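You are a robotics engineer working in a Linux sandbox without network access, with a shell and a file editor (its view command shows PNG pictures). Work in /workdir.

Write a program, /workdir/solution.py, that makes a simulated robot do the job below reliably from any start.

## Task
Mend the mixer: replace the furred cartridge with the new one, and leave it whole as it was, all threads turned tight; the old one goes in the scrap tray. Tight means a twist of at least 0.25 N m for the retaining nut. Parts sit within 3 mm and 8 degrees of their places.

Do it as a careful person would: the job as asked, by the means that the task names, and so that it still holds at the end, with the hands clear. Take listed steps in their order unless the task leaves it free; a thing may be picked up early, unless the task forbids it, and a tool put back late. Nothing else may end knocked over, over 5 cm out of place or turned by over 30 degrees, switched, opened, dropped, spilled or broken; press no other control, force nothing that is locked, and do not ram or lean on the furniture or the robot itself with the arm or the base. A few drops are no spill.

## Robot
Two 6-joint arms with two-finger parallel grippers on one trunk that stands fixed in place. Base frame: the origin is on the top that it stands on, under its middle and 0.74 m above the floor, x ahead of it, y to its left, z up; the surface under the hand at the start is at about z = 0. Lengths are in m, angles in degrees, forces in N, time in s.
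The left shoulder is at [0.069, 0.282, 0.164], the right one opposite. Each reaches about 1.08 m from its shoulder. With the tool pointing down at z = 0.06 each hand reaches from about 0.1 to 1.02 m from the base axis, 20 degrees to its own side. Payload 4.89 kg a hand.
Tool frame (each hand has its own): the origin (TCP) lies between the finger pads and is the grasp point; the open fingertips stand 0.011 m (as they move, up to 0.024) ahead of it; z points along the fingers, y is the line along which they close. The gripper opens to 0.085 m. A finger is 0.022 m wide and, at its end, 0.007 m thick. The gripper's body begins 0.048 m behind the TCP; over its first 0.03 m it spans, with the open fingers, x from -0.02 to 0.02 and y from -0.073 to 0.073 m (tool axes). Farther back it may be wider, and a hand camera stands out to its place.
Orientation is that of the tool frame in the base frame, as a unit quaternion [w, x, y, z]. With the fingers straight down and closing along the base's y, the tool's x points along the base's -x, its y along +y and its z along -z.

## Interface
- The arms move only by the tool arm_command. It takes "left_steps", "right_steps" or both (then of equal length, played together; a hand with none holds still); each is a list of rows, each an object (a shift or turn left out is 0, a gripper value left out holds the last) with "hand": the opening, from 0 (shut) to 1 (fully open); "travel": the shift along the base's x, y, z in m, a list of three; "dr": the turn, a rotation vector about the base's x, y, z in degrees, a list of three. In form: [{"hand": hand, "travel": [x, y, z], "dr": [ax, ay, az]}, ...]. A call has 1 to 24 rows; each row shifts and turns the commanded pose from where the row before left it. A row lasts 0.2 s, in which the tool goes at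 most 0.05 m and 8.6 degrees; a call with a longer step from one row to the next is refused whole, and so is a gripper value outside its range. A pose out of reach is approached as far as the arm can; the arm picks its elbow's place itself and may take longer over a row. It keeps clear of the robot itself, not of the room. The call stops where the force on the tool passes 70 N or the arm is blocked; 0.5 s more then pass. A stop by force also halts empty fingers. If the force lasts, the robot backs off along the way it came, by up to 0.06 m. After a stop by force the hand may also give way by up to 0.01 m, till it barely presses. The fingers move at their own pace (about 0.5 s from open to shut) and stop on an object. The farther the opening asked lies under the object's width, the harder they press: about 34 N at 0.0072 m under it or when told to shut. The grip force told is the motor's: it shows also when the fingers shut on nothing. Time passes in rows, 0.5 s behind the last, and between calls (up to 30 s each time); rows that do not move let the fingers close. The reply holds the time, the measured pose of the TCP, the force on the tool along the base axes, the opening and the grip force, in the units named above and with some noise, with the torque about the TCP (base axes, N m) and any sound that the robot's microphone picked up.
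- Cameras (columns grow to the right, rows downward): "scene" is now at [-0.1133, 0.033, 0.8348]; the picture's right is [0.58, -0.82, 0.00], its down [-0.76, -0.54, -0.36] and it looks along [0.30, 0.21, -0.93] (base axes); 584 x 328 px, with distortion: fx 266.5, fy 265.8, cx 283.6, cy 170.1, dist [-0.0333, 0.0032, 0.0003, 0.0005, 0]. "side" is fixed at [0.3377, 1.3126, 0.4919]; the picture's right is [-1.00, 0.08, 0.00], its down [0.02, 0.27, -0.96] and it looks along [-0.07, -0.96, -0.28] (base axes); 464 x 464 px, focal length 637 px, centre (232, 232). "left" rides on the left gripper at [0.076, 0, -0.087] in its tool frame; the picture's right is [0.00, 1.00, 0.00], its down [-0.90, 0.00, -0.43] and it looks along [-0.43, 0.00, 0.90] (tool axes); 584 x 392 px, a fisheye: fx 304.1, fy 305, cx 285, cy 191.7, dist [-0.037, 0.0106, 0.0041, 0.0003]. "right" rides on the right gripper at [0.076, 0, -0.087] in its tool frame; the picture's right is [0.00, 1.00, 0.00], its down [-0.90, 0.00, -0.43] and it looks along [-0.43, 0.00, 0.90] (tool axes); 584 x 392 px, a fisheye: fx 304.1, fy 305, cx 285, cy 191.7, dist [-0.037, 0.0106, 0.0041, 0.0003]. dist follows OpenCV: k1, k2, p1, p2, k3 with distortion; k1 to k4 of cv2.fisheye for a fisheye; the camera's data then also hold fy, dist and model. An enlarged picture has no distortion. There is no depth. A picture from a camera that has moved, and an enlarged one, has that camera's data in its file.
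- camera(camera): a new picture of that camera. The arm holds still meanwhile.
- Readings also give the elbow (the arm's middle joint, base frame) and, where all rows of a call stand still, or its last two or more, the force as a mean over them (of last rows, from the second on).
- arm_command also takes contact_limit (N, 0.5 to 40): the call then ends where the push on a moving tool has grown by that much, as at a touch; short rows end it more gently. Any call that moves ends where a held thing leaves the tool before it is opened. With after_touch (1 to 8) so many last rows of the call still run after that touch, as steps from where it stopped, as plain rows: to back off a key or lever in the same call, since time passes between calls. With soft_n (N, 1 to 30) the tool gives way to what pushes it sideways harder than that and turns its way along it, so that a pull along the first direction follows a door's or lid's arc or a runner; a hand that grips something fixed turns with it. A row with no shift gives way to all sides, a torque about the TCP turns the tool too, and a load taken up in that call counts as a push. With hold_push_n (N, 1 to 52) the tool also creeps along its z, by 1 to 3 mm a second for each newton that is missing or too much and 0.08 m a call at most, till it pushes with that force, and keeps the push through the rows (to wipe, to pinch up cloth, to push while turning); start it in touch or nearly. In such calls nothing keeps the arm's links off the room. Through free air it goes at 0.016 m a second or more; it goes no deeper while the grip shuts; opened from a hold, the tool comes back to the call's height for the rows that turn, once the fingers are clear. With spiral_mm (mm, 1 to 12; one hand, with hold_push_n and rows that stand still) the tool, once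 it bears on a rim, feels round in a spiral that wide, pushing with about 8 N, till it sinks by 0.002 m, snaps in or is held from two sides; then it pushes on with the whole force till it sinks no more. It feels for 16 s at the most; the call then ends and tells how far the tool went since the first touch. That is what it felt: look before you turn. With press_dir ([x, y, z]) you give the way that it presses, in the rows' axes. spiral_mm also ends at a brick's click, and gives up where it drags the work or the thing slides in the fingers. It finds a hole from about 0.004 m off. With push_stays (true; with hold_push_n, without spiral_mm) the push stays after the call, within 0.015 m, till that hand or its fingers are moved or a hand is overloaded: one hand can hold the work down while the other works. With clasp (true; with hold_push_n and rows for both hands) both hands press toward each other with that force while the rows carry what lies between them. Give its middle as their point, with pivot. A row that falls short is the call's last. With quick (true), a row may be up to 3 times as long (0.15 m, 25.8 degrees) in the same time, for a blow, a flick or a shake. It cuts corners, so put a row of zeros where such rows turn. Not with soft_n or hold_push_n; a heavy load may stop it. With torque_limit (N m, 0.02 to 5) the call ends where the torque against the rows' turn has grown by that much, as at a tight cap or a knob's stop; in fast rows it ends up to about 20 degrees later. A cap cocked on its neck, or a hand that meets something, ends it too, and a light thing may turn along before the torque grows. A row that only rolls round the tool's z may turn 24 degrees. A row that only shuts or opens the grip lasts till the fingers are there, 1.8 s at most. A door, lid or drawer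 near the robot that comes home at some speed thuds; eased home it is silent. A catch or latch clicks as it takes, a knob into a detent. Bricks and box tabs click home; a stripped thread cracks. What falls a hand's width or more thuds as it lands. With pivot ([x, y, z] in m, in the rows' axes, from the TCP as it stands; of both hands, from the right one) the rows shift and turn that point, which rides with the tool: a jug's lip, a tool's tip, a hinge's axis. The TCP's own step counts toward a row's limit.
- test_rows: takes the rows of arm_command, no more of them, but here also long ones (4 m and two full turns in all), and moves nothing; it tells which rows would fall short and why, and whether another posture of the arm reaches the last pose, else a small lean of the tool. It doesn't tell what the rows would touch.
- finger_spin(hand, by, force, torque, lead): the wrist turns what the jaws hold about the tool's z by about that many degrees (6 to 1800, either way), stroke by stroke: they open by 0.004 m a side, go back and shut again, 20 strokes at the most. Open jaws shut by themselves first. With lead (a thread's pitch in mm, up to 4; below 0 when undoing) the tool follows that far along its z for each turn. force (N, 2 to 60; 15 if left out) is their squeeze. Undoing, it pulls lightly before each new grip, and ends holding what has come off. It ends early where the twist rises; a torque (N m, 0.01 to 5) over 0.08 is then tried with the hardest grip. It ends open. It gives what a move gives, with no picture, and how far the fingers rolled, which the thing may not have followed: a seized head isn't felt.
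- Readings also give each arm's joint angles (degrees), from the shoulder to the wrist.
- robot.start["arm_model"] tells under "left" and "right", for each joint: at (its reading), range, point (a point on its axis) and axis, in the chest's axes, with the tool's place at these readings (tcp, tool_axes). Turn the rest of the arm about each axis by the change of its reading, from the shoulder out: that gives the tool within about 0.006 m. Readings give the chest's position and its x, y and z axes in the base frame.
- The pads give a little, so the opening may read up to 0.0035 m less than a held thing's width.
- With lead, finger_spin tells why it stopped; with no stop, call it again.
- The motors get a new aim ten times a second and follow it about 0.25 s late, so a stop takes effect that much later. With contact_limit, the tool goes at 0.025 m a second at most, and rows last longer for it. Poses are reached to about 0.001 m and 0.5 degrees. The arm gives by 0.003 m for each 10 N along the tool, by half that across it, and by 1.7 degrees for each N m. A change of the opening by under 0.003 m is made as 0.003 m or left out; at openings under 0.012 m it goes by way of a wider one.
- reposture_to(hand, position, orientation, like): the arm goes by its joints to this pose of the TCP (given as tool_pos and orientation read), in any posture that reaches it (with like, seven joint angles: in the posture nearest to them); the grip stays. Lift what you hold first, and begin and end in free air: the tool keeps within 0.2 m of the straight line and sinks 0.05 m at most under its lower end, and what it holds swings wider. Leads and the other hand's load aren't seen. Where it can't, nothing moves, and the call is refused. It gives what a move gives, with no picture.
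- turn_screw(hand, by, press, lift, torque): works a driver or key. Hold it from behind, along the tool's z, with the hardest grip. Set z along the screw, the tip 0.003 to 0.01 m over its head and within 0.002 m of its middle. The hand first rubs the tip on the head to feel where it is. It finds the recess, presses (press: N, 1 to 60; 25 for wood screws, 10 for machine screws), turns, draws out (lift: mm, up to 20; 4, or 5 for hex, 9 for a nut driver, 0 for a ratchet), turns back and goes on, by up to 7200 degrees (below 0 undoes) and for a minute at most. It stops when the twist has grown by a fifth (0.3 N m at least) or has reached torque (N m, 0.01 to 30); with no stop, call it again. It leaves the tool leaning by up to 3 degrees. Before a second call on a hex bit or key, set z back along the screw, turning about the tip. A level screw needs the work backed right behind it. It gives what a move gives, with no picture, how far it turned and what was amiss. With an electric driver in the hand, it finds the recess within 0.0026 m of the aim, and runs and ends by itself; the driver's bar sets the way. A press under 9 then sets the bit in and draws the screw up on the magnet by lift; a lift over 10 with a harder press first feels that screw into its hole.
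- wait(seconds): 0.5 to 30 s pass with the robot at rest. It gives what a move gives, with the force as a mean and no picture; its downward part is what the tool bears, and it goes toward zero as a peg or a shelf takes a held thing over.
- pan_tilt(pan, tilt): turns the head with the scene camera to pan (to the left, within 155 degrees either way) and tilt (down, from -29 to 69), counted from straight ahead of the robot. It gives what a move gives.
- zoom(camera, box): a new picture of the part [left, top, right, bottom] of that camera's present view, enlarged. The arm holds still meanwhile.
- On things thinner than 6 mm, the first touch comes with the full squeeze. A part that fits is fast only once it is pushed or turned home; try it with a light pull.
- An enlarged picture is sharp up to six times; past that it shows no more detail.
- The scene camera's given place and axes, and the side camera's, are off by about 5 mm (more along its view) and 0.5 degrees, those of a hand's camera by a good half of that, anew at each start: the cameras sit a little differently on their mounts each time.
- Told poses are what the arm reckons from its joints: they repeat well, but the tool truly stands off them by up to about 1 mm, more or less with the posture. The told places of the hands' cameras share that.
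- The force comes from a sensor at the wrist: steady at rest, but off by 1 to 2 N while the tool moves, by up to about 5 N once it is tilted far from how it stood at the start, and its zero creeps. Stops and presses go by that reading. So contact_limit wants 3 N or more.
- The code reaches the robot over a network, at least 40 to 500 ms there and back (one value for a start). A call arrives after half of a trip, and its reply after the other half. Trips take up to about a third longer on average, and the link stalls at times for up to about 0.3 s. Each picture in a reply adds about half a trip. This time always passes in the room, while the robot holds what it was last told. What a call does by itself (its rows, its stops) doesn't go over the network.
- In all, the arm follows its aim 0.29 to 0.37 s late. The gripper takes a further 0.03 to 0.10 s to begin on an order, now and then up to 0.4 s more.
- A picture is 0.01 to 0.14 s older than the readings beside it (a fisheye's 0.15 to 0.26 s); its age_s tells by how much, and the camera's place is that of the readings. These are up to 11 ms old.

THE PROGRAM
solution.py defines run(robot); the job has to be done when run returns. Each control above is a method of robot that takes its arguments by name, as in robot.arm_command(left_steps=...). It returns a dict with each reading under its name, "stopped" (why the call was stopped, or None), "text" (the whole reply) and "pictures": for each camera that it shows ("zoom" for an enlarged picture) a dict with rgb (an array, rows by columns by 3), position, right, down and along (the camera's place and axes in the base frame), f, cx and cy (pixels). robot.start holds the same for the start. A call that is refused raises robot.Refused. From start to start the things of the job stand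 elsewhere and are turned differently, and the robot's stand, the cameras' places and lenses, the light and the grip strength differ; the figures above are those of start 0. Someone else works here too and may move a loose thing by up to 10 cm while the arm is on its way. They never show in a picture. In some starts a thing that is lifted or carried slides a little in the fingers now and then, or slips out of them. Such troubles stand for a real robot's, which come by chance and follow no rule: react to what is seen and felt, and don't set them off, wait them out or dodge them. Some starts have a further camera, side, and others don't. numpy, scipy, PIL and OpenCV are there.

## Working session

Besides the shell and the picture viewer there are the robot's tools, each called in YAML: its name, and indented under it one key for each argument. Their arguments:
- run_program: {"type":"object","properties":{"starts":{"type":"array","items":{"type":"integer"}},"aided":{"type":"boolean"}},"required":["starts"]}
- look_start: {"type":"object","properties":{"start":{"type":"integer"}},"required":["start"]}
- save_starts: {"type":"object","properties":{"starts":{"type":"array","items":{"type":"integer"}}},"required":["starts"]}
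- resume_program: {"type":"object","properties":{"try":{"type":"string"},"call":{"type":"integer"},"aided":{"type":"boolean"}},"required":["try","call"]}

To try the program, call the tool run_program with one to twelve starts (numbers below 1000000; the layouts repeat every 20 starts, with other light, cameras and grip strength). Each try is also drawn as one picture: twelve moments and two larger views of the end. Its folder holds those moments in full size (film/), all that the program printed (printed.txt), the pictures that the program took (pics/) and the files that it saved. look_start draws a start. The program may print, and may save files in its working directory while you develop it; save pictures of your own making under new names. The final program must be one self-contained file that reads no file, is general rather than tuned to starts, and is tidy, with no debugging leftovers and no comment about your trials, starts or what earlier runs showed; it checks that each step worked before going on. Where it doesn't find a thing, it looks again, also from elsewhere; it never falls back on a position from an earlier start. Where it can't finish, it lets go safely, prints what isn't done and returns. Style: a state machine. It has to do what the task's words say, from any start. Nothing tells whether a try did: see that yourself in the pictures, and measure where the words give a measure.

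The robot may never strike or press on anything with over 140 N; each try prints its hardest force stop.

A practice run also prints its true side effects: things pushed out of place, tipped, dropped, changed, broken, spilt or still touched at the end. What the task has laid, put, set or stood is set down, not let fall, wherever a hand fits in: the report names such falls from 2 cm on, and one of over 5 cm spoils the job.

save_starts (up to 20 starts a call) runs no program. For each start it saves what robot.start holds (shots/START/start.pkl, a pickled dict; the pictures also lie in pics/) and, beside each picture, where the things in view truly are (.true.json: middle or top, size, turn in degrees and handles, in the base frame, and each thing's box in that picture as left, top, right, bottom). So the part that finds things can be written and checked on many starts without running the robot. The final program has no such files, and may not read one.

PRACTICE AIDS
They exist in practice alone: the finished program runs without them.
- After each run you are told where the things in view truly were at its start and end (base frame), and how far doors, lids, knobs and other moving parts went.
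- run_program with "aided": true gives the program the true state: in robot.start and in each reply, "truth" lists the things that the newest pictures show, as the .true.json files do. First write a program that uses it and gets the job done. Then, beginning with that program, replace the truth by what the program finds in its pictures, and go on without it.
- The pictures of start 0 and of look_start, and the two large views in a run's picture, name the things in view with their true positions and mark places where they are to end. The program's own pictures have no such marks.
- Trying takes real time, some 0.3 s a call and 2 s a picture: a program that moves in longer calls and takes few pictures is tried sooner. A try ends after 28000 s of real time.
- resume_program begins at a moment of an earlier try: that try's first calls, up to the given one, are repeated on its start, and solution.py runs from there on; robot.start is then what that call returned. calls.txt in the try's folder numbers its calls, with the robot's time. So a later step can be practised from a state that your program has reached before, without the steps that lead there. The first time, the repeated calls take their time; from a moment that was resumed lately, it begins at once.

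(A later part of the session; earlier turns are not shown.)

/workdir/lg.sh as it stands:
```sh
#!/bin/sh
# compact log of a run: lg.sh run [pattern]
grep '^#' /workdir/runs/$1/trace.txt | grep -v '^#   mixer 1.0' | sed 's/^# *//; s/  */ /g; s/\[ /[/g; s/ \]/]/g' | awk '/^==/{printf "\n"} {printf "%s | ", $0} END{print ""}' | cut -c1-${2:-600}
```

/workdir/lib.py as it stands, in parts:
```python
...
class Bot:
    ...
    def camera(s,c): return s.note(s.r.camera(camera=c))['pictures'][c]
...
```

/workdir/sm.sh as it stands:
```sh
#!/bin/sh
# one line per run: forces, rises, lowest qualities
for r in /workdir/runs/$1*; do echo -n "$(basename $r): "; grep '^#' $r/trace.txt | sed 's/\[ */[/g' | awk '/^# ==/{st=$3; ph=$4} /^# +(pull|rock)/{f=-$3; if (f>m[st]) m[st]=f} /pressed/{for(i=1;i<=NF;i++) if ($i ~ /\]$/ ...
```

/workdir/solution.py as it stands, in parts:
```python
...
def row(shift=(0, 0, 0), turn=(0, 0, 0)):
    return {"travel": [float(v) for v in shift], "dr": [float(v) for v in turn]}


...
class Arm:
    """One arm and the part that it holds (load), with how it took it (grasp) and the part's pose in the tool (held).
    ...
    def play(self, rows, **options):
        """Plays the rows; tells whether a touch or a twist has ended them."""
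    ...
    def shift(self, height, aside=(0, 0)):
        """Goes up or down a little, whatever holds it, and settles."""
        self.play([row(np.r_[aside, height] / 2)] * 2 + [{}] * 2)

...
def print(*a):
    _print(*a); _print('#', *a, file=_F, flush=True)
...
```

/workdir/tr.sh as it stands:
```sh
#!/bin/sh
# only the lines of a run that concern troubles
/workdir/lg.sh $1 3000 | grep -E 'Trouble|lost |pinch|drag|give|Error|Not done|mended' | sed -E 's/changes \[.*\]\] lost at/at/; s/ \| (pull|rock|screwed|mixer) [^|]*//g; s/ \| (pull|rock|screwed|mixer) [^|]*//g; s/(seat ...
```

```bash
cd /workdir && ./sm.sh 038; for s in 47 59 50; do ./tr.sh 038_start$s; done; sed -n 262,283p src/f_job.py; grep -h 'pressed' runs/038*/trace.txt; grep -c unreachable runs/038*/trace.txt; grep -h '#   short' runs/038*/trace.txt
```

```text
038_start47: pull 20 13 press 0 0 tight 0.56 cal 0.94 rise nu0.4 ri0.8 le0.4 do0.0 q sc0.90(ol) fi0.83(ol) lo0.71(le) lu0.92(ne) se0.78(do) he0.82(ne) mi0.78(le)
038_start50: pull 18 13 press 0 0 tight 0.45 cal 0.98 rise nu-0.2 ri0.7 le0.2 do-0.2 q sc0.89(ol) fi0.86(ol) lo0.76(le) lu0.95(ne) se0.72(ri) he0.78(ol) mi0.70(le)
038_start59: pull 21 12 press 0 0 tight 0.42 cal 0.97 rise nu-0.4 ri1.9 le0.3 do-0.6 q sc0.89(ol) fi0.86(ol) lo0.75(le) lu0.86(ne) se0.82(nu) he0.86(ne) mi0.76(le)
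== ring on 232.8 | loose 0.99 | Trouble: the ring has slipped from the fingers | 
== ring on 245.8 | at [0.4262 0.072] | lost [0.428 0.132] 0.002 0.35 [421. 132. 29.] lean 29 yaw 180 | lost [0.448 0.004] 0.002 0.4 [437. 4. 30.] lean 13 yaw 0 | lost [0.34 0.06] 0.002 0.19 [337. 101. 28.] lean 94 yaw -179 | lost [0.512 0.088] 0.002 0.96 [510. 87. 5.] lean 0 yaw 0 | 
== old cartridge end 490.1 | scrap 0.9 [0.308 -0.148] [0.308 -0.144] | finish 0.83 [307.6 -144.1 4.9] | The mixer is mended. | end 494.7 | 
== new cartridge on 241.4 | loose 0.81 | lug 0.9 [318.6 392.2 4.] 166.4 | Trouble: the fingers met something on their way to the new cartridge | 
== new cartridge on 254.1 | at [0.319 0.3913] | lost [0.328 0.4] 0.002 0.88 [339. 413. 39.] lean 0 yaw 0 | 
== old cartridge end 538.0 | scrap 0.89 [0.308 -0.184] [0.304 -0.184] | finish 0.86 [304.7 -183.7 4.9] | The mixer is mended. | end 544.9 | 
== old cartridge end 386.1 | scrap 0.89 [0.28 -0.216] [0.28 -0.212] | finish 0.86 [279. -212.5 4.6] | The mixer is mended. | end 390.4 | 
        arm = self.right
        top = self.bench.seat(part) @ downward((0, 0, part.height + FINGERTIP), 0)
        self.travel(arm, raised(top, 0.012), 0.031 if part is DOME else 0.013)
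        arm.click, free = None, arm.force
        if not arm.feel(raised(top, -0.008), 5, 0.002):
            raise Trouble(f"the fingers do not meet the {part.name}")
        LOG('  touch', round((arm.height - top[2, 3]) * 1000, 1), arm.push)  # dev
        for _ in range(10):
            arm.shift(-0.003, (arm.force - free)[:2] / (2 * arm.STIFFNESS))
            if arm.push > 52 or arm.click == "snap":
                break
        LOG('  pressed', [arm.click], arm.push, round((arm.height - top[2, 3]) * 1000, 1), (arm.force - free)[:2])  # dev
        arm.shift(0.004 + max(arm.push, 0) / arm.STIFFNESS)

    def take_nut(self, roll):
        """Takes the nut anew, square on its axis, with the last joint at roll."""
        arm, again = self.right, self.right.load is NUT
        if again:
            arm.release()
        arm.spin(roll - arm.roll(arm.pose))
        rise = PITCH * np.clip(self.nut_open, 0, NUT_TURN) / 360
        goal = self.bench.seat(NUT) @ frame((0, 0, rise), yaw_of(arm.pose) - yaw_of(self.bench.mixer)) @ NUT.grasp.pose
#   pressed ['snap'] 27.0 0.0 [-3.4 -1.3]
#   pressed ['snap'] 25.7 0.1 [-0.9 -3. ]
#   pressed ['snap'] 20.0 -0.4 [-2.5 -3. ]
#   pressed ['snap'] 26.3 -0.1 [-1.  -4.1]
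#   pressed ['snap'] 22.9 0.3 [-2.  -2.4]
#   pressed ['snap'] 29.7 0.4 [-2.6 -2.1]
runs/038_start47/trace.txt:0
runs/038_start50/trace.txt:0
runs/038_start59/trace.txt:0
```

View /workdir/runs/038_start59/film.png

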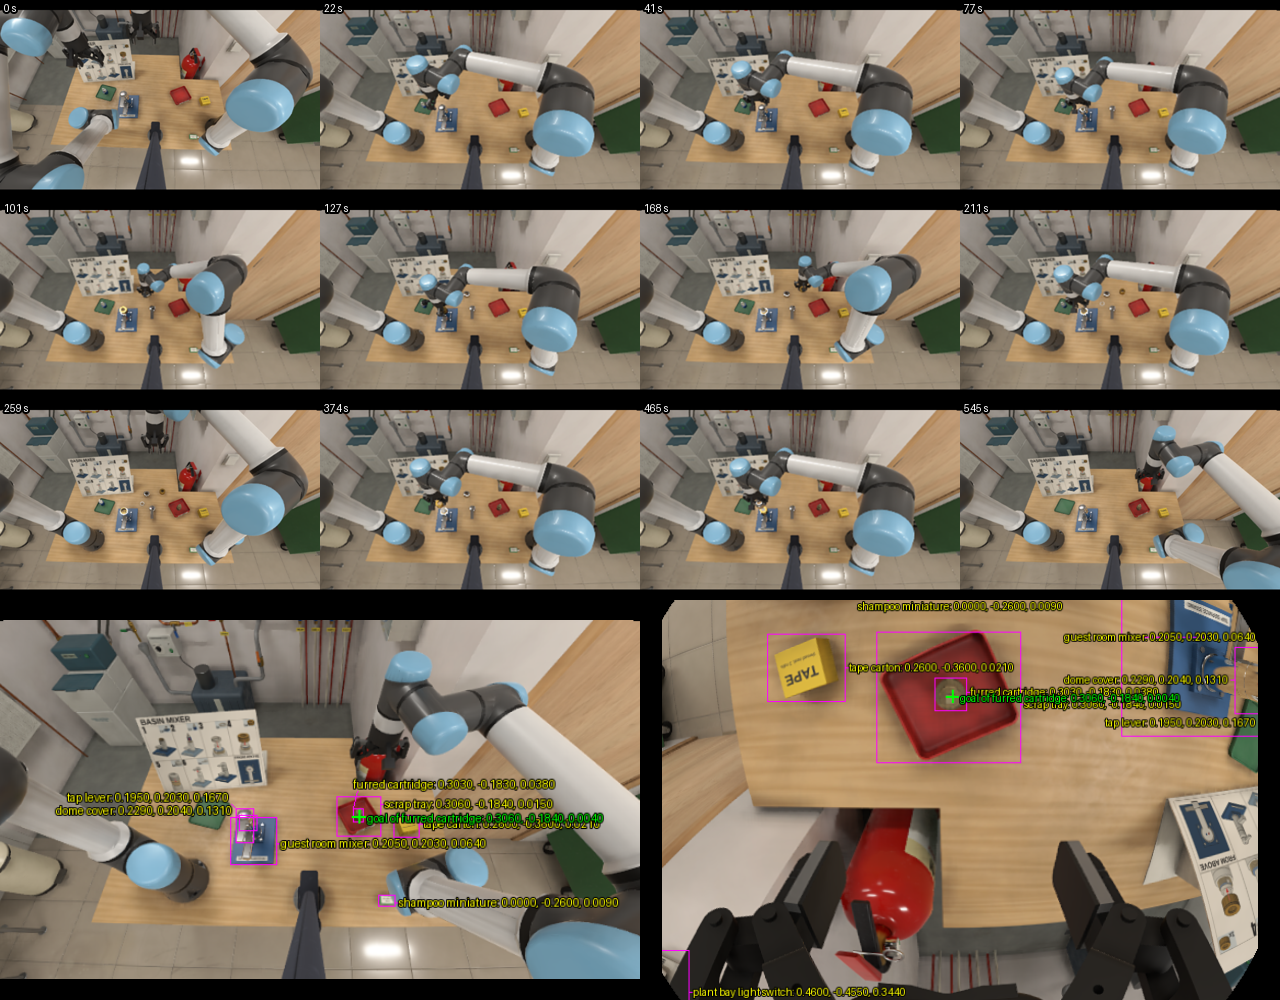

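run_program:
  starts: [63,64,73,74,75,81]

```text
start 63: the program ran to its end; ended at 430 s after 283 calls; force stops 0; side effects: none; picture: runs/039_start63/film.png
truly, at the start (base frame, m): guest room mixer middle [0.187, 0.075, 0.064], turned -146.0 degrees; new cartridge middle [0.313, 0.3, 0.038], turned -94.0 degrees; dome cover middle [0.201, 0.055, 0.131], turned -146.0 degrees; tap lever middle [0.182, 0.083, 0.167], turned -146.0 degrees; scrap top [0.32, -0.199, 0.004], turned -115.0 degrees; plant bay light switch middle [0.46, -0.455, 0.344], turned to 18.0 degrees (shut 0.0, open 18.0); mixer leaflet middle [0.601, 0.358, 0.133], turned -90.0 degrees; scrap tray middle [0.32, -0.199, 0.015], turned -115.0 degrees
truly, at the end (base frame, m): guest room mixer middle [0.187, 0.074, 0.064], turned -147.0 degrees; new cartridge middle [0.2, 0.055, 0.133], turned -147.0 degrees; dome cover middle [0.2, 0.054, 0.131], turned -147.0 degrees; tap lever middle [0.182, 0.082, 0.167], turned -147.0 degrees; furred cartridge middle [0.319, -0.2, 0.038], turned -90.0 degrees; scrap top [0.32, -0.199, 0.004], turned -115.0 degrees; plant bay light switch middle [0.46, -0.455, 0.344], turned to 18.0 degrees (shut 0.0, open 18.0); scrap tray middle [0.32, -0.199, 0.015], turned -115.0 degrees; tape carton middle [0.26, -0.36, 0.021], turned -79.0 degrees
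truly, parts that move: plant bay light switch turns from 0 (shut) to 18 (open) degrees: 18 at the start, 18 to 18 on the way, 18 at the end; teal welcome box front wall turns from 90 (shut) to 0 (open) degrees: -0 at the start, -0 to -0 on the way, -0 at the end; teal welcome box left side turns from 90 (shut) to 0 (open) degrees: 0 at the start, 0 to 0 on the way, 0 at the end; teal welcome box left front ear turns from 90 (shut) to 0 (open) degrees: 0 at the start, 0 to 0 on the way, 0 at the end
The mixer is mended.

start 64: the program ran to its end; ended at 425 s after 282 calls; force stops 0; side effects: none; picture: runs/039_start64/film.png
truly, at the start (base frame, m): guest room mixer middle [0.256, 0.053, 0.064], turned -76.0 degrees; new cartridge middle [0.302, 0.371, 0.038], turned -82.0 degrees; dome cover middle [0.279, 0.058, 0.131], turned -76.0 degrees; tap lever middle [0.246, 0.05, 0.167], turned -76.0 degrees; scrap top [0.326, -0.187, 0.004], turned -108.0 degrees; plant bay light switch middle [0.46, -0.455, 0.344], turned to 18.0 degrees (shut 0.0, open 18.0); mixer leaflet middle [0.588, 0.357, 0.133], turned -92.0 degrees; scrap tray middle [0.326, -0.187, 0.015], turned -108.0 degrees; tape carton middle [0.26, -0.36, 0.021], turned -79.0 degrees
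truly, at the end (base frame, m): guest room mixer middle [0.256, 0.052, 0.064], turned -76.0 degrees; new cartridge middle [0.278, 0.058, 0.133], turned -76.0 degrees; dome cover middle [0.279, 0.058, 0.131], turned -76.0 degrees; tap lever middle [0.246, 0.05, 0.167], turned -76.0 degrees; furred cartridge middle [0.326, -0.188, 0.038], turned -89.0 degrees; scrap top [0.326, -0.187, 0.004], turned -108.0 degrees; plant bay light switch middle [0.46, -0.455, 0.344], turned to 18.0 degrees (shut 0.0, open 18.0); scrap tray middle [0.326, -0.187, 0.015], turned -108.0 degrees; tape carton middle [0.26, -0.36, 0.021], turned -79.0 degrees
truly, parts that move: plant bay light switch turns from 0 (shut) to 18 (open) degrees: 18 at the start, 18 to 18 on the way, 18 at the end
The mixer is mended.

start 73: the program ran to its end; ended at 474 s after 275 calls; force stops 0; side effects: none; picture: runs/039_start73/film.png
truly, at the start (base frame, m): guest room mixer middle [0.212, 0.081, 0.064], turned -71.0 degrees; new cartridge middle [0.313, 0.37, 0.038], turned -117.0 degrees; dome cover middle [0.235, 0.089, 0.131], turned -71.0 degrees; tap lever middle [0.203, 0.078, 0.167], turned -71.0 degrees; scrap top [0.306, -0.173, 0.004], turned -91.0 degrees; mixer leaflet middle [0.527, 0.449, 0.133], turned -94.0 degrees; plant bay light switch middle [0.46, -0.455, 0.344], turned to 18.0 degrees (shut 0.0, open 18.0); spares tray middle [0.314, 0.37, 0.006], turned -117.0 degrees; scrap tray middle [0.306, -0.173, 0.015], turned -91.0 degrees
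truly, at the end (base frame, m): guest room mixer middle [0.212, 0.081, 0.064], turned -72.0 degrees; new cartridge middle [0.234, 0.089, 0.133], turned -72.0 degrees; dome cover middle [0.235, 0.089, 0.131], turned -72.0 degrees; tap lever middle [0.202, 0.078, 0.167], turned -72.0 degrees; furred cartridge middle [0.302, -0.172, 0.038], turned -90.0 degrees; scrap top [0.306, -0.173, 0.004], turned -91.0 degrees; scrap tray middle [0.306, -0.173, 0.015], turned -91.0 degrees; plant bay light switch middle [0.46, -0.455, 0.344], turned to 18.0 degrees (shut 0.0, open 18.0); tape carton middle [0.26, -0.36, 0.021], turned -79.0 degrees
truly, parts that move: plant bay light switch turns from 0 (shut) to 18 (open) degrees: 18 at the start, 18 to 18 on the way, 18 at the end
The mixer is mended.

start 74: the program ran to its end; ended at 440 s after 279 calls; force stops 0; side effects: none; picture: runs/039_start74/film.png
truly, at the start (base frame, m): guest room mixer middle [0.243, 0.064, 0.064], turned -73.0 degrees; new cartridge middle [0.27, 0.292, 0.038], turned -104.0 degrees; dome cover middle [0.266, 0.071, 0.131], turned -73.0 degrees; tap lever middle [0.233, 0.061, 0.167], turned -73.0 degrees; scrap top [0.347, -0.141, 0.004], turned -111.0 degrees; plant bay light switch middle [0.46, -0.455, 0.344], turned to 18.0 degrees (shut 0.0, open 18.0); mixer leaflet middle [0.52, 0.464, 0.133], turned -92.0 degrees; scrap tray middle [0.347, -0.141, 0.015], turned -111.0 degrees
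truly, at the end (base frame, m): guest room mixer middle [0.243, 0.063, 0.064], turned -74.0 degrees; new cartridge middle [0.265, 0.07, 0.133], turned -74.0 degrees; dome cover middle [0.266, 0.07, 0.131], turned -74.0 degrees; tap lever middle [0.233, 0.06, 0.167], turned -73.0 degrees; furred cartridge middle [0.345, -0.139, 0.038], turned -92.0 degrees; scrap top [0.347, -0.141, 0.004], turned -111.0 degrees; scrap tray middle [0.347, -0.141, 0.015], turned -111.0 degrees; plant bay light switch middle [0.46, -0.455, 0.344], turned to 18.0 degrees (shut 0.0, open 18.0); tape carton middle [0.26, -0.36, 0.021], turned -79.0 degrees
truly, parts that move: plant bay light switch turns from 0 (shut) to 18 (open) degrees: 18 at the start, 18 to 18 on the way, 18 at the end
The mixer is mended.

start 75: the program ran to its end; ended at 436 s after 296 calls; force stops 0; side effects: none; picture: runs/039_start75/film.png
truly, at the start (base frame, m): guest room mixer middle [0.209, -0.031, 0.064], turned -85.0 degrees; new cartridge middle [0.275, 0.291, 0.038], turned -90.0 degrees; dome cover middle [0.233, -0.029, 0.131], turned -85.0 degrees; tap lever middle [0.199, -0.032, 0.167], turned -85.0 degrees; scrap top [0.295, -0.247, 0.004], turned -63.0 degrees; plant bay light switch middle [0.41, -0.555, 0.344], turned to 18.0 degrees (shut 0.0, open 18.0); mixer leaflet middle [0.481, 0.33, 0.133], turned -87.0 degrees
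truly, at the end (base frame, m): guest room mixer middle [0.208, -0.028, 0.064], turned -98.0 degrees; new cartridge middle [0.231, -0.031, 0.133], turned -99.0 degrees; dome cover middle [0.231, -0.032, 0.131], turned -98.0 degrees; tap lever middle [0.199, -0.027, 0.167], turned -98.0 degrees; furred cartridge middle [0.294, -0.248, 0.038], turned -90.0 degrees; scrap top [0.295, -0.247, 0.004], turned -63.0 degrees; scrap tray middle [0.295, -0.247, 0.015], turned -63.0 degrees; plant bay light switch middle [0.41, -0.555, 0.344], turned to 18.0 degrees (shut 0.0, open 18.0); tape carton middle [0.21, -0.46, 0.021], turned -79.0 degrees
truly, parts that move: plant bay light switch turns from 0 (shut) to 18 (open) degrees: 18 at the start, 18 to 18 on the way, 18 at the end
The mixer is mended.

start 81: the program ran to its end; ended at 427 s after 283 calls; force stops 0; side effects: none; picture: runs/039_start81/film.png
truly, at the start (base frame, m): guest room mixer middle [0.233, 0.008, 0.064], turned -94.0 degrees; new cartridge middle [0.205, 0.232, 0.038], turned -98.0 degrees; dome cover middle [0.257, 0.007, 0.131], turned -94.0 degrees; tap lever middle [0.223, 0.009, 0.167], turned -94.0 degrees; scrap top [0.25, -0.311, 0.004], turned -85.0 degrees; plant bay light switch middle [0.41, -0.555, 0.344], turned to 18.0 degrees (shut 0.0, open 18.0); mixer leaflet middle [0.497, 0.277, 0.133], turned -90.0 degrees; scrap tray middle [0.25, -0.311, 0.015], turned -85.0 degrees; tape carton middle [0.21, -0.46, 0.021], turned -79.0 degrees
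truly, at the end (base frame, m): guest room mixer middle [0.233, 0.008, 0.064], turned -94.0 degrees; new cartridge middle [0.256, 0.006, 0.133], turned -94.0 degrees; dome cover middle [0.257, 0.006, 0.131], turned -94.0 degrees; tap lever middle [0.223, 0.008, 0.167], turned -94.0 degrees; furred cartridge middle [0.266, -0.31, 0.038], turned -90.0 degrees; scrap top [0.25, -0.311, 0.004], turned -85.0 degrees; plant bay light switch middle [0.41, -0.555, 0.344], turned to 18.0 degrees (shut 0.0, open 18.0); scrap tray middle [0.25, -0.311, 0.015], turned -85.0 degrees; tape carton middle [0.21, -0.46, 0.021], turned -79.0 degrees; shampoo miniature middle [-0.05, -0.36, 0.009], turned -91.0 degrees
truly, parts that move: plant bay light switch turns from 0 (shut) to 18 (open) degrees: 18 at the start, 18 to 18 on the way, 18 at the end
The mixer is mended.
```

```bash
cd /workdir && sed -i 's/p\[st\]=\$(i+1)/if (!(st in p)) p[st]=$(i+1)/' sm.sh && ./sm.sh 039; ./lg.sh 039_start75 700; grep -n -A40 'screwed' runs/039_start75/trace.txt | tail -60 | cut -c1-220
```

```text
039_start63: pull 22 19 press 41 20 tight 0.45 cal 0.96 rise nu0.5 ri0.1 le0.1 do0.1 q sc0.89(ol) fi0.86(ol) lo0.80(le) lu0.97(ne) se0.79(do) he0.82(ol) mi0.75(le)
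039_start64: pull 16 15 press 25 19 tight 0.58 cal 0.96 rise nu-0.5 ri-0.1 le0.5 do-0.1 q sc0.88(ol) fi0.87(ol) lo0.78(le) lu0.93(ne) se0.80(ri) he0.85(ne) mi0.81(le)
039_start73: pull 15 13 press 24 19 tight 0.68 cal 0.94 rise nu0.0 ri0.4 le0.4 do-0.2 q sc0.89(ol) fi0.90(ol) lo0.77(le) lu0.90(ne) se0.87(ri) he0.81(do) mi0.81(le)
039_start74: pull 22 12 press 39 19 tight 0.54 cal 0.92 rise nu-0.7 ri0.4 le0.6 do0.0 q sc0.90(ol) fi0.87(ol) lo0.80(le) lu0.91(ne) se0.76(ri) he0.79(ol) mi0.68(le)
039_start75: pull 16 10 press 43 20 tight 0.45 cal 0.95 rise nu0.2 ri0.3 le0.5 do-0.2 q sc0.90(ol) fi0.85(ol) lo0.74(le) lu0.96(ne) se0.83(ri) he0.84(ol) mi0.68(le)
039_start81: pull 15 4 press 25 13 tight 0.41 cal 0.94 rise nu-0.1 ri0.3 le0.4 do-0.0 q sc0.89(ol) fi0.88(ol) lo0.74(le) lu0.93(ne) se0.81(nu) he0.80(ol) mi0.79(le)

== lever off 0.0 call 0 | 
== lever off 0.0 call 4 | survey [0.75 0.88 0.94 0.85] [0.2361 -0.0338] -175 | 
== lever off 13.2 call 8 | cal 0.95 [-1.6 -0.9 -0.3] [0.3 0.01 0.03] [0.2332 -0.0287 0.] -174.9 | 
== lever off 25.5 call 17 | survey [0.73 0.88 0.95 0.85] [0.2329 -0.0289] -175 | 
== lever off 27.5 call 21 | seated 0.92 [-0.14 0.16 0.26] [-0.1 0.2 -0.] | pull -5.7 0.1 [None] | pull -12.2 0.1 [None] | pull -16.0 0.1 [None] | pull -0.9 6.0 ['pop'] | held 0.97 [-0.86 0.03 -0.25] [0.1 2.5 -0.7] | laid [0.49 -0.076 0.] [-0. -0.1 0.8] -179 | 
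== lever off 57.5 call 40 | 
== dome off 57.5 call 40 | seated 0.9 [-0.02 0.1 0.24] [-0.2 -0.5 0.] | pull -7.1 0.0 ['pop'] | pull -10.2 0.0 ['pop'] | pull -0.5 5.1 ['pop'] | held 0.9 [-0.63 -0.06 -0.1] [-0.1 -0. -0.] | laid [0.264 0.132 0.] [-0. -0.8 0.2] 180 | 
== dome off 84.0 call 58 | 
== nut off 84.0 call 58 | seated 0.89 [-0.18 0.03 -0.1] [-0. -0.1 -0.] | held 0.97 [-0.53 -0.05 -0.66] [-0. -0. 0.] | laid [0.392 0.02 0.] [-0.1 0.2 -0.2] 180 | 
== nut off 149.3 call 93 | 
== ring off 149.3 call 93 | seated 0.83 [-0.32 0.09 -0.02] [-0.1 -0. 0.] | held 0.97 [-0.41 -0.01 -0.47] [0.1 0.2 0.] | laid [0.344 -0.108 0.] [0. 0.2 -0.2] -180 | 
== ring off 169.6 call 108 | 
== old cartridge off 169.6 call 108 | scrap 0.97 [0.296 -0.248] [0.304 -0.248] | seated 0.85 [-0.2 -0.17 0.45] [-0.1 0. 0.3] | held 0.84 [-0.38 1.83 -4.76] [2.5 0.7 -0.5] | held 0.91 [0.04 -0.04 0.03] [-0. -0.1 0.1] | laid [0.296 -0.248 0.004] [0.7 0.1 0.5] -180 | 
== old cartridge off 202.4 call 131 | 
== new cartridge on 202.4 call 131 | loose 0.86 [276.6 291.7 4.] 179.2 | lug 0.96 [276.9 291.9 4.] -179.7 | held 0.84 [1.08 0.02 -0.78] [0. 0.1 -4.4] | seat [0.4 -0.2 0.4] 1.6 | seated 0.91 [-0.28 -0.2 0.68] [-0.1 -0. -0.3] | 
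== ring on 230.4 call 152 | loose 0.99 [343.9 -108. -0.] -179.9 | held 0.96 [-1.26 -0.01 2.96] [-0.2 0.2 0.] | seat [0.9 0.4 1.6] 1.4 | seated 0.85 [-0.5 -0.11 0.3] [0.1 -0.4 -0.] | 
== nut on 253.6 call 170 | loose 0.92 [392. 20.2 0.] -180.0 | held 0.95 [-0.23 -0.01 -0.4] [0.1 0.4 0.] | seat [-0.1 -0.5 4.3] -1.5 | seated 0.88 [-0.19 0.18 4.07] [-0.2 -0.1 -0.] | screwed 802 False 0.02 0.3 | screwed 514 False 0.03 4.1 | screwed 226 False 0.02 0.3 | screwed 6 True -0.32 0.3 | screwed 4 True -0.37 0.1 | tight 0.45 | seated 0.88 [0.01 0.02 0.22] [-0.2 -0.1 -0.] | 
== dome on 355.7 call 234 | loose 0.91 [264.1 131.5 -0.] 180.0 | held 0.94 [-0.01 0.04 -0.] [0.3 -0. -0.] | seat [0.5 -0. -2.2] -0.1 | seated 0.92 [-0.4 -0.09 1.05] [-0. -0.1 0.] | touch 1.6 1.1 | pressed ['snap'] 20.8 0.5 [-4.2 -0.7] | seated 0.88 [-0.4 0.07 -0.16] [-0.1 -0.1 0.] | 
== lever on 392.6 call 262 | loose 0.74 [490.3 -76. -0.] -179.8 | mixer 0.68 [-0.1 -0.02 -0.29] 0.01 | held 0.98 [-0.29 0.1 0.08] [0.4 0.3 -1.5] | seat [0.3 -0. 1.5] 1.6 | seated 0.92 [-0.08 -0.14 1.68] [-0.1 0.1 0.9] | touch 2.1 1.3 | pressed ['snap'] 43.0 0.8 [-1.7 -4.1] | seated 0.89 [-0.32 -0.14 0.51] [-0. -0.1 1.] | 
== old cartridge end 431.6 call 292 | scrap 0.9 [0.296 -0.248] [0.296 -0.248] | finish 0.85 [296.1 -248. 4.2] | The mixer is mended. | end 436.1 | 
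306:#   screwed 6 True -0.32 0.3
307- 210 arm_com r n=3 d=[0. 0. 0.] r=[ 0.  0. -2.]   -> t=322.5 p=[0.2332, -0.0291, 0.1428] j6=83.1 F=[1.4, 2.7, 0.4] M=[-0.43, 0.12, 0.21] w=0.0473 g=49.1
308- 211 arm_com r n=3 d=[0. 0. 0.] r=[ 0.  0. -2.]   -> t=323.8 p=[0.2331, -0.029, 0.1428] j6=84.7 F=[-0.8, 0.4, 0.2] M=[0.15, -0.19, 0.31] w=0.0473 g=49.1
309- 212 arm_com r n=3 d=[0. 0. 0.] r=[ 0.  0. -2.]   -> t=325.2 p=[0.2331, -0.0293, 0.1427] j6=87.2 F=[3.1, 4.0, 0.4] M=[-0.52, 0.29, 0.09] w=0.0468 g=47.5
310- 213 arm_com r n=3 d=[0. 0. 0.] r=[ 0.  0. -2.]   -> t=326.5 p=[0.2332, -0.03, 0.1423] j6=89.0 F=[-2.5, -4.9, 2.8] M=[0.53, -0.37, 0.34] w=0.0468 g=47.5
311- 214 arm_com r n=3 d=[0. 0. 0.] r=[ 0.  0. -2.]   -> t=327.9 p=[0.2328, -0.0301, 0.1422] j6=90.8 F=[-5.7, -9.1, 8.1] M=[0.07, -0.03, 0.3] w=0.0468 g=48.0
312- 215 arm_com r n=3 d=[0. 0. 0.] r=[ 0.  0. -2.]   -> t=329.3 p=[0.2322, -0.03, 0.1423] j6=93.0 F=[-8.3, -6.1, 0.0] M=[0.04, -0.35, 0.09] w=0.0468 g=47.5
313- 216 arm_com r n=3 d=[0. 0. 0.] r=[ 0.  0. -2.]   -> t=330.7 p=[0.2324, -0.0294, 0.1422] j6=95.0 F=[-3.1, -0.9, 0.2] M=[-0.66, 0.79, 0.18] w=0.0468 g=47.2
314- 217 arm_com r n=3 d=[0. 0. 0.] r=[ 0.  0. -2.]   -> t=332.0 p=[0.2327, -0.0298, 0.1423] j6=96.8 F=[-9.3, -7.1, 3.0] M=[0.16, -0.33, 0.1] w=0.0468 g=47.7
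315- 218 arm_com r n=3 d=[0. 0. 0.] r=[ 0.  0. -2.]   -> t=333.4 p=[0.2326, -0.0294, 0.1423] j6=99.2 F=[0.3, 3.8, -4.9] M=[-0.36, 0.36, -0.06] w=0.0468 g=47.6
316- 219 arm_com r n=3 d=[0. 0. 0.] r=[ 0.  0. -2.]   -> t=334.8 p=[0.2327, -0.0291, 0.1423] j6=101.1 F=[-3.8, -0.9, -1.7] M=[0.67, -0.88, 0.02] w=0.0468 g=47.5
317- 220 arm_com r n=3 d=[0. 0. 0.] r=[ 0.  0. -2.]   -> t=336.1 p=[0.2326, -0.0291, 0.1423] j6=103.2 F=[-9.7, -5.3, 2.1] M=[0.21, -0.61, 0.16] w=0.0468 g=47.9
318- 221 arm_com r n=3 d=[0. 0. 0.] r=[ 0.  0. -2.]   -> t=337.5 p=[0.2327, -0.0293, 0.1423] j6=104.9 F=[-8.9, -3.8, 1.5] M=[0.12, -0.73, 0.19] w=0.0468 g=48.1
319- 222 arm_com r n=1 d=[0 0 0] r=[0 0 0] [62.8]  -> t=339.9 p=[0.2325, -0.0295, 0.1422] j6=105.0 F=[-0.5, 1.1, -0.5] M=[-0.15, -0.03, -0.01] w=0.0631 g=0.1
320- 223 arm_com r n=12 d=[0. 0. 0.] r=[  0.    0.  243.1]   -> t=343.0 p=[0.2329, -0.0288, 0.1429] j6=-137.9 F=[-0.6, 1.0, 0.1] M=[-0.15, -0.07, -0.02] w=0.0631 g=0.0
321- 224 arm_com r n=2 d=[ 0.4 -0.   0.1] r=[-0.2  0.1  0. ]   -> t=344.2 p=[0.2329, -0.0288, 0.1429] j6=-137.8 F=[-0.7, 1.3, -0.1] M=[-0.19, -0.09, -0.02] w=0.0631 g=0.1
322- 225 arm_com r n=1 d=[0 0 0] r=[0 0 0] [37.0]  -> t=345.4 p=[0.2331, -0.0292, 0.1429] j6=-137.8 F=[0.8, -2.2, -0.1] M=[0.63, -0.18, 0.17] w=0.0473 g=47.2
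323- 226 arm_com r n=24 d=[ 0.   0.  -0.6] r=[   0.    0. -144.]  torque_limit=0.2 -> t=346.3 p=[0.2332, -0.0294, 0.1429] j6=-136.3 F=[0.2, 0.3, 0.1] M=[-0.06, -0.01, -0.37] w=0.0468 g=47.2
324-        STOP stopped in row 2 (right hand): the torque grew by the amount asked; the commanded pose is now the measured one
325:#   screwed 4 True -0.37 0.1
326- 227 arm_com r n=3 d=[0. 0. 0.] r=[ 0.  0. -2.]   -> t=347.7 p=[0.2331, -0.0303, 0.1428] j6=-135.9 F=[-3.8, -8.4, 7.5] M=[0.06, -0.12, 0.05] w=0.0468 g=45.7
327- 228 arm_com r n=3 d=[0. 0. 0.] r=[ 0.  0. -2.]   -> t=349.0 p=[0.2327, -0.0307, 0.1425] j6=-134.4 F=[2.0, 1.1, -1.8] M=[-0.42, 0.06, 0.45] w=0.0468 g=45.8
328-#   tight 0.45
329- 229 arm_com r n=1 d=[0 0 0] r=[0 0 0] [62.8]  -> t=350.6 p=[0.2327, -0.031, 0.1424] j6=-134.2 F=[-0.3, 1.1, -0.1] M=[-0.17, -0.03, -0.02] w=0.0631 g=0.1
330- 230 arm_com r n=2 d=[ 0.   0.  92.6] r=[ 0. -0.  0.]   -> t=351.8 p=[0.2334, -0.0295, 0.2355] j6=-133.6 F=[-0.2, 0.9, -0.1] M=[-0.14, -0.02, -0.02] w=0.0631 g=0.1
331- 231 arm_com r n=9 d=[0. 0. 0.] r=[   0.     0.  -176.7]   -> t=354.3 p=[0.2334, -0.0295, 0.2355] j6=42.9 F=[-0.5, 1.2, -0.3] M=[-0.2, -0.05, -0.02] w=0.0631 g=0.1
332- 232 arm_com r n=3 d=[-0.1  0.7 -0.5] r=[-0.2 -0.1 -0.1] [85.0]  -> t=355.7 p=[0.2336, -0.0287, 0.2356] j6=43.0 F=[-0.5, 1.3, -0.6] M=[-0.22, -0.05, -0.01] w=0.0852 g=0.1
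333- 233 zoom camera=right box=[200.05  21.13 371.21 202.12]
334-#   mixer 1.0 [ 1.68  2.05 -0.19] -12.68
335- 234 zoom camera=right box=[221.61 107.63 352.49 234.82]
336-#   seated 0.88 [0.01 0.02 0.22] [-0.2 -0.1 -0. ]
337-# == dome on 355.7 call 234
338- 235 test_ro r n=4 d=[  30.4  159.9 -227.6] r=[-0.2 -0.1 -4.8]  
339-        >> every row is in reach
340- 236 arm_com r n=7 d=[  30.4  159.9 -142.6] r=[-0.2 -0.1 -4.8] [85.0]  -> t=358.4 p=[0.2633, 0.1311, 0.0924] j6=56.7 F=[-0.3, 1.2, -0.3] M=[-0.16, -0.03, 0.01] w=0.0852 g=0.0
341- 237 zoom camera=right box=[176.64  98.52 400.53 281.92]
342-#   loose 0.91 [264.1 131.5  -0. ] 180.0
343- 238 test_ro r n=2 d=[  0.8   0.4 -84.4] r=[0.2 0.2 0.1]  
344-        >> every row is in reach
345- 239 arm_com r n=2 d=[  0.8   0.4 -19.4] r=[0.2 0.2 0.1] [68.0]  -> t=359.8 p=[0.264, 0.1316, 0.0728] j6=56.7 F=[-0.7, 1.0, 0.1] M=[-0.15, -0.07, 0.0] w=0.0679 g=0.2
346- 240 arm_com r n=9 d=[  0.1  -0.1 -44.8] r=[0.2 0.1 0.1]  contact_limit=8 -> t=362.4 p=[0.2641, 0.1316, 0.0275] j6=56.6 F=[-0.2, 0.7, 0.7] M=[-0.11, 0.0, 0.0] w=0.0679 g=0.0
347- 241 arm_com r n=1 d=[0 0 0] r=[0 0 0] [42.0]  -> t=363.5 p=[0.2641, 0.1316, 0.0278] j6=56.6 F=[-0.5, 0.3, 1.2] M=[-0.11, -0.04, -0.01] w=0.052 g=45.6
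348- 242 arm_com r n=7 d=[ 0.  0. 12.] r=[ 0. -0.  0.]  contact_limit=8 -> t=365.6 p=[0.2638, 0.1313, 0.0393] j6=56.6 F=[-0.3, 0.7, -0.8] M=[-0.12, -0.02, -0.01] w=0.052 g=45.8
349- 243 arm_com r n=10 d=[ -32.  -162.3  195.7] r=[-0.3  0.1 -7.8]   -> t=368.4 p=[0.2318, -0.0303, 0.235] j6=55.4 F=[-0.5, 0.9, -0.2] M=[-0.14, -0.04, 0.0] w=0.052 g=45.6
350- 244 zoom camera=right box=[201.45  22.46 372.49 204.17]
351-#   mixer 1.0 [ 0.36 -0.11 -0.35] 0.02
352- 245 zoom camera=right box=[168.85 160.72 410.34 345.98]
353-#   held 0.94 [-0.01  0.04 -0.  ] [ 0.3 -0.  -0. ]
354- 246 arm_com r n=2 d=[ -0.4  -0.7 -35. ] r=[ 0.4 -0.5 -0.2]   -> t=369.9 p=[0.2317, -0.0314, 0.2001] j6=55.9 F=[-0.3, 0.9, 0.6] M=[-0.13, -0.02, 0.01] w=0.052 g=44.8
355- 247 arm_com r n=24 d=[ -0.3   0.4 -58.7] r=[-0.2  0.1  0.3]  contact_limit=6 -> t=375.5 p=[0.232, -0.0309, 0.1428] j6=55.6 F=[-0.5, 0.9, 0.1] M=[-0.15, -0.05, 0.01] w=0.052 g=45.4
356- 248 arm_com r n=1 d=[-0.   0.  -2.4] r=[-0.  0.  0.]  contact_limit=6 -> t=376.4 p=[0.2319, -0.031, 0.1408] j6=55.5 F=[-0.6, 0.7, -0.1] M=[-0.12, -0.06, 0.01] w=0.052 g=45.1
357-#   seat [ 0.5 -0.  -2.2] -0.1
358- 249 arm_com r n=1 d=[0 0 0] r=[0 0 0] [68.0]  -> t=377.6 p=[0.2319, -0.031, 0.1408] j6=55.5 F=[-0.4, 0.7, 0.1] M=[-0.11, -0.04, 0.01] w=0.0679 g=0.0
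359- 250 arm_com r n=2 d=[ 0.   0.  94.2] r=[-0.  0.  0.]   -> t=378.7 p=[0.2312, -0.032, 0.2344] j6=55.5 F=[-0.5, 0.6, -0.4] M=[-0.09, -0.04, 0.0] w=0.0679 g=0.0
360- 251 arm_com r n=3 d=[0.2 1.1 0.6] r=[-0.2  0.2 -0.2] [85.0]  -> t=380.1 p=[0.2317, -0.0305, 0.2349] j6=55.6 F=[-0.7, 0.7, -0.2] M=[-0.08, -0.07, 0.0] w=0.0848 g=0.0
361- 252 zoom camera=right box=[200.14  19.64 372.09 201.45]
362-#   mixer 1.0 [-0.38 -0.03 -0.12] -0.01
363- 253 zoom camera=right box=[222.4  116.32 351.52 236.57]
364-#   seated 0.92 [-0.4  -0.09  1.05] [-0.  -0.1  0. ]
365- 254 arm_com r n=2 d=[  0.1  -0.4 -51.9] r=[-0.1  0.2 -0.2] [31.0]  -> t=382.4 p=[0.2318, -0.031, 0.1836] j6=55.8 F=[0.0, 0.9, 0.4] M=[-0.12, 0.01, 0.0] w=0.0307 g=0.2
```

```bash
cd /workdir; for r in runs/03[4-9]*; do echo -n "$(basename $r): "; awk '/screwed.*True/{f=1; printf "S(%s %s) ", $3, $5} f&&/r=\[ 0.  0. -2.\]/{match($0,/M=\[[^]]*\]/); split(substr($0,RSTART+3,RLENGTH-4),m,", "); printf "%s ", m[3]} f&&/^#   mixer/{printf "-> mixer %s\n", $NF; exit}' $r/trace.txt; done
```

```text
034_start37: S(3 -0.24) 0.26 0.15 0.43 -> mixer -0.55
034_start40: S(8 -0.31) 0.31 0.39 0.37 0.53 -> mixer -0.63
034_start41: S(5 -0.3) 0.22 0.34 0.26 0.13 0.53 -> mixer -2.91
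034_start42: S(7 -0.24) 0.34 0.29 0.44 -> mixer -0.65
035_start45: S(4 -0.57) 0.39 0.57 -> mixer -0.82
035_start46: S(6 -0.31) 0.23 0.4 0.4 0.53 -> mixer -0.68
035_start47: S(6 -0.13) 0.38 0.58 -> mixer -0.34
035_start49: S(5 -0.25) -0.04 0.37 0.41 -> mixer -0.55
035_start50: S(6 -0.35) 0.35 0.36 0.62 -> mixer -0.44
035_start51: S(-10 -0.34) 0.27 0.37 0.52 -> mixer -0.45
035_start52: S(-11 -0.41) 0.43 -> mixer -0.02
035_start56: S(7 -0.35) 0.3 0.41 -> mixer 0.0
035_start59: 035_start61: S(3 -0.31) 0.17 0.33 0.52 -> mixer -0.07
036_start46: 037_start46: 038_start47: S(6 -0.13) 0.56 -> mixer -0.11
038_start50: S(6 -0.36) 0.32 0.29 0.28 0.45 -> mixer -0.79
038_start59: S(7 -0.31) 0.13 0.26 0.37 0.42 -> mixer -0.58
039_start63: S(6 -0.31) 0.45 -> mixer -0.29
039_start64: S(5 -0.33) 0.58 -> mixer -0.04
039_start73: S(6 -0.53) 0.23 0.68 -> mixer -0.16
039_start74: S(5 -0.27) 0.54 -> mixer -0.24
039_start75: S(6 -0.32) 0.21 0.31 0.09 0.34 0.3 0.09 0.18 0.1 -0.06 0.02 0.16 0.19 S(4 -0.37) 0.05 0.45 -> mixer -12.68
039_start81: S(6 -0.19) 0.29 0.26 0.25 0.41 -> mixer -0.34
```

```bash
cd /workdir && cat x.sh; grep -n -E '^ *(20[3-9]|210) ' runs/039_start75/trace.txt | cut -c1-220; sed -n 205,212p runs/039_start75/calls.txt | cut -c1-200; ./x.sh <<'E'
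def run(robot):
    arm = Arm(robot, "right")
    def show(tag):
        r = arm.reading
        print(tag, 'j6', r['right_joint angles'][-1], 'F', r['right_force'], 'M', r['right_moment'], [l for l in r['text'].split('\n') if 'mean' in l or 'heard' in l])
    arm.play([{}] * 5); show('rest')
    arm.shift(-0.004); show('down')
    for k in range(7):
        arm.play([row(turn=(0, 0, -2))] + [{}] * 4); show('turn')
        arm.play([{}] * 4); show('   ')
E
grep -n 'def run\|^_run' solution.py
```

```text
#!/bin/sh
# experiment: stdin defines run(robot)
cd /workdir/src; cat > /tmp/exp.py; cat a_geom.py b_shapes.py c_vision.py d_arm.py e_bench.py f_job.py /tmp/exp.py dev.py > ../solution.py; python3 -m py_compile /workdir/solution.py
297: 203 arm_com r n=13 d=[ 0.   0.  -1.2] r=[   0.    0. -288.]  torque_limit=0.25 -> t=309.1 p=[0.2331, -0.0293, 0.1435] j6=149.8 F=[-0.5, 3.0, 0.3] M=[-0.45, -0.63, 0.02] w=0.0475 g=46.3
299: 204 arm_com r n=1 d=[0 0 0] r=[0 0 0] [63.5]  -> t=310.2 p=[0.2331, -0.0293, 0.1435] j6=149.8 F=[-0.6, 0.7, 0.0] M=[-0.11, -0.05, 0.0] w=0.0636 g=0.0
300: 205 arm_com r n=13 d=[0. 0. 0.] r=[  0.   0. 288.]   -> t=313.7 p=[0.2331, -0.0293, 0.1437] j6=-137.9 F=[0.0, 0.8, 0.4] M=[-0.12, 0.02, -0.02] w=0.0636 g=0.0
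301: 206 arm_com r n=2 d=[0.2 0.5 0.2] r=[0.1 0.4 0. ]   -> t=314.8 p=[0.2334, -0.0284, 0.1439] j6=-138.2 F=[-0.4, 0.5, 0.3] M=[-0.07, -0.04, -0.01] w=0.0636 g=0.0
302: 207 arm_com r n=1 d=[0 0 0] r=[0 0 0] [37.0]  -> t=316.0 p=[0.2335, -0.0292, 0.1439] j6=-138.1 F=[0.1, -4.4, 0.7] M=[0.42, 0.05, 0.0] w=0.0473 g=49.6
303: 208 arm_com r n=8 d=[ 0.   0.  -0.7] r=[   0.     0.  -166.4]  torque_limit=0.25 -> t=318.3 p=[0.233, -0.0293, 0.1432] j6=28.0 F=[-3.3, -4.6, 1.1] M=[0.42, 0.25, -0.03] w=0.0473 g=49.6
304: 209 arm_com r n=22 d=[ 0.   0.  -0.5] r=[   0.     0.  -121.6]  torque_limit=0.2 -> t=321.1 p=[0.2332, -0.029, 0.1429] j6=82.2 F=[1.2, 2.8, 0.3] M=[-0.58, 0.21, -0.32] w=0.0473 g=49.7
307: 210 arm_com r n=3 d=[0. 0. 0.] r=[ 0.  0. -2.]   -> t=322.5 p=[0.2332, -0.0291, 0.1428] j6=83.1 F=[1.4, 2.7, 0.4] M=[-0.43, 0.12, 0.21] w=0.0473 g=49.1
205 313.7 s arm_command
206 314.8 s arm_command
207 316.0 s arm_command
208 318.3 s arm_command
209 321.1 s arm_command
210 322.5 s arm_command
211 323.8 s arm_command
212 325.2 s arm_command
1525:    def run(self):
1540:def run(robot):
1542:def run(robot):
1601:_run = run
1602:def run(robot):
```

resume_program:
  try: "runs/039_start75"
  call: 209

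```text
start 75: the program ran to its end; ended at 321 s after 2 calls; force stops 0; side effects: mx nut is still touched; picture: runs/040_start75/film.png
truly, at the start (base frame, m): guest room mixer middle [0.209, -0.031, 0.064], turned -85.0 degrees; new cartridge middle [0.275, 0.291, 0.038], turned -90.0 degrees; dome cover middle [0.233, -0.029, 0.131], turned -85.0 degrees; tap lever middle [0.199, -0.032, 0.167], turned -85.0 degrees; scrap top [0.295, -0.247, 0.004], turned -63.0 degrees; plant bay light switch middle [0.41, -0.555, 0.344], turned to 18.0 degrees (shut 0.0, open 18.0); mixer leaflet middle [0.481, 0.33, 0.133], turned -87.0 degrees
truly, at the end (base frame, m): guest room mixer middle [0.209, -0.031, 0.064], turned -85.0 degrees; new cartridge middle [0.232, -0.029, 0.133], turned -86.0 degrees; thrust ring middle [0.233, -0.029, 0.133], turned -85.0 degrees; retaining nut middle [0.233, -0.03, 0.13], turned 163.0 degrees; dome cover middle [0.263, 0.131, 0.016], turned -90.0 degrees; tap lever middle [0.456, -0.076, 0.016], turned -91.0 degrees; furred cartridge middle [0.294, -0.248, 0.038], turned -90.0 degrees; scrap top [0.295, -0.247, 0.004], turned -63.0 degrees; scrap tray middle [0.295, -0.247, 0.015], turned -63.0 degrees; spares tray middle [0.276, 0.291, 0.006], turned -90.0 degrees; mixer leaflet middle [0.481, 0.33, 0.133], turned -87.0 degrees; tape carton middle [0.21, -0.46, 0.021], turned -79.0 degrees
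truly, parts that move: plant bay light switch turns from 0 (shut) to 18 (open) degrees: 18 at the start, 18 to 18 on the way, 18 at the end
KeyError: 'right'
```

```bash
cd /workdir && ./x.sh <<'E'
def run(robot):
    def go(tag, rows):
        r = robot.arm_command(right_steps=rows)
        print(tag, 'j6', r['right_joint angles'][-1], 'F', r['right_force'], 'M', r['right_moment'], [l[:90] for l in r['text'].split('\n') if 'mean' in l or 'heard' in l][:1] if tag == 'rest' else '')
    go('rest', [{}] * 5)
    go('down', [row((0, 0, -0.002))] * 2 + [{}] * 3)
    for k in range(7):
        go('turn', [row(turn=(0, 0, -2))] + [{}] * 2)
        go('    ', [{}] * 4)
    robot.arm_command(right_steps=[row((0, 0, 0.004)), {"hand": 0.8}, {}, {}])
    robot.arm_command(right_steps=[row((0, 0, 0.04))] * 2)
    robot.camera(camera='right')
E
```

```text
(no output)
```

resume_program:
  try: "runs/039_start75"
  call: 209

```text
start 75: the program ran to its end; ended at 348 s after 19 calls; force stops 0; side effects: none; picture: runs/041_start75/film.png
truly, at the start (base frame, m): guest room mixer middle [0.209, -0.031, 0.064], turned -85.0 degrees; new cartridge middle [0.275, 0.291, 0.038], turned -90.0 degrees; dome cover middle [0.233, -0.029, 0.131], turned -85.0 degrees; tap lever middle [0.199, -0.032, 0.167], turned -85.0 degrees; scrap top [0.295, -0.247, 0.004], turned -63.0 degrees; plant bay light switch middle [0.41, -0.555, 0.344], turned to 18.0 degrees (shut 0.0, open 18.0); mixer leaflet middle [0.481, 0.33, 0.133], turned -87.0 degrees
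truly, at the end (base frame, m): guest room mixer middle [0.208, -0.031, 0.064], turned -87.0 degrees; new cartridge middle [0.231, -0.029, 0.133], turned -87.0 degrees; retaining nut middle [0.232, -0.03, 0.13], turned 156.0 degrees; dome cover middle [0.263, 0.131, 0.016], turned -90.0 degrees; tap lever middle [0.456, -0.076, 0.016], turned -91.0 degrees; furred cartridge middle [0.294, -0.248, 0.038], turned -90.0 degrees; scrap top [0.295, -0.247, 0.004], turned -63.0 degrees; scrap tray middle [0.295, -0.247, 0.015], turned -63.0 degrees; spares tray middle [0.276, 0.291, 0.006], turned -90.0 degrees
truly, parts that move: plant bay light switch turns from 0 (shut) to 18 (open) degrees: 18 at the start, 18 to 18 on the way, 18 at the end
rest j6 81.8 F [0.5, 1.0, 0.5] M [-0.68, 0.41, -0.28] ['left_mean force: [0.33, -0.28, -0.38]']
down j6 81.7 F [-2.7, -1.6, 8.0] M [0.23, -0.43, -0.2] 
turn j6 82.7 F [-1.8, -1.6, 10.8] M [-0.42, 0.26, 0.23] 
     j6 83.0 F [-1.0, -0.5, 8.9] M [-0.39, 0.19, 0.18] 
turn j6 85.1 F [-1.4, -1.7, 7.9] M [-0.17, 0.07, 0.32] 
     j6 85.3 F [-2.5, -2.6, 7.5] M [0.16, -0.26, 0.1] 
turn j6 86.9 F [-2.1, -1.6, 12.0] M [-0.88, 0.57, 0.03] 
     j6 87.3 F [-3.7, -3.9, 14.7] M [-0.64, 0.5, 0.13] 
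turn j6 88.7 F [-3.4, -3.4, 8.5] M [0.5, -0.61, 0.27] 
     j6 89.0 F [-3.8, -3.1, 8.7] M [0.46, -0.63, 0.08] 
turn j6 90.8 F [0.3, 0.8, 2.1] M [0.38, -0.58, 0.48] 
     j6 91.2 F [2.4, 3.3, -0.1] M [-0.36, -0.05, 0.2] 
turn j6 92.5 F [-3.9, -5.9, 11.0] M [-0.8, 0.4, 0.42] 
     j6 92.9 F [4.1, 1.4, 0.2] M [-0.63, 0.28, 0.21] 
turn j6 94.8 F [-3.1, -3.8, 9.2] M [-0.85, 0.54, 0.43] 
     j6 95.2 F [2.1, 0.7, -0.1] M [0.24, -0.04, 0.07]
```

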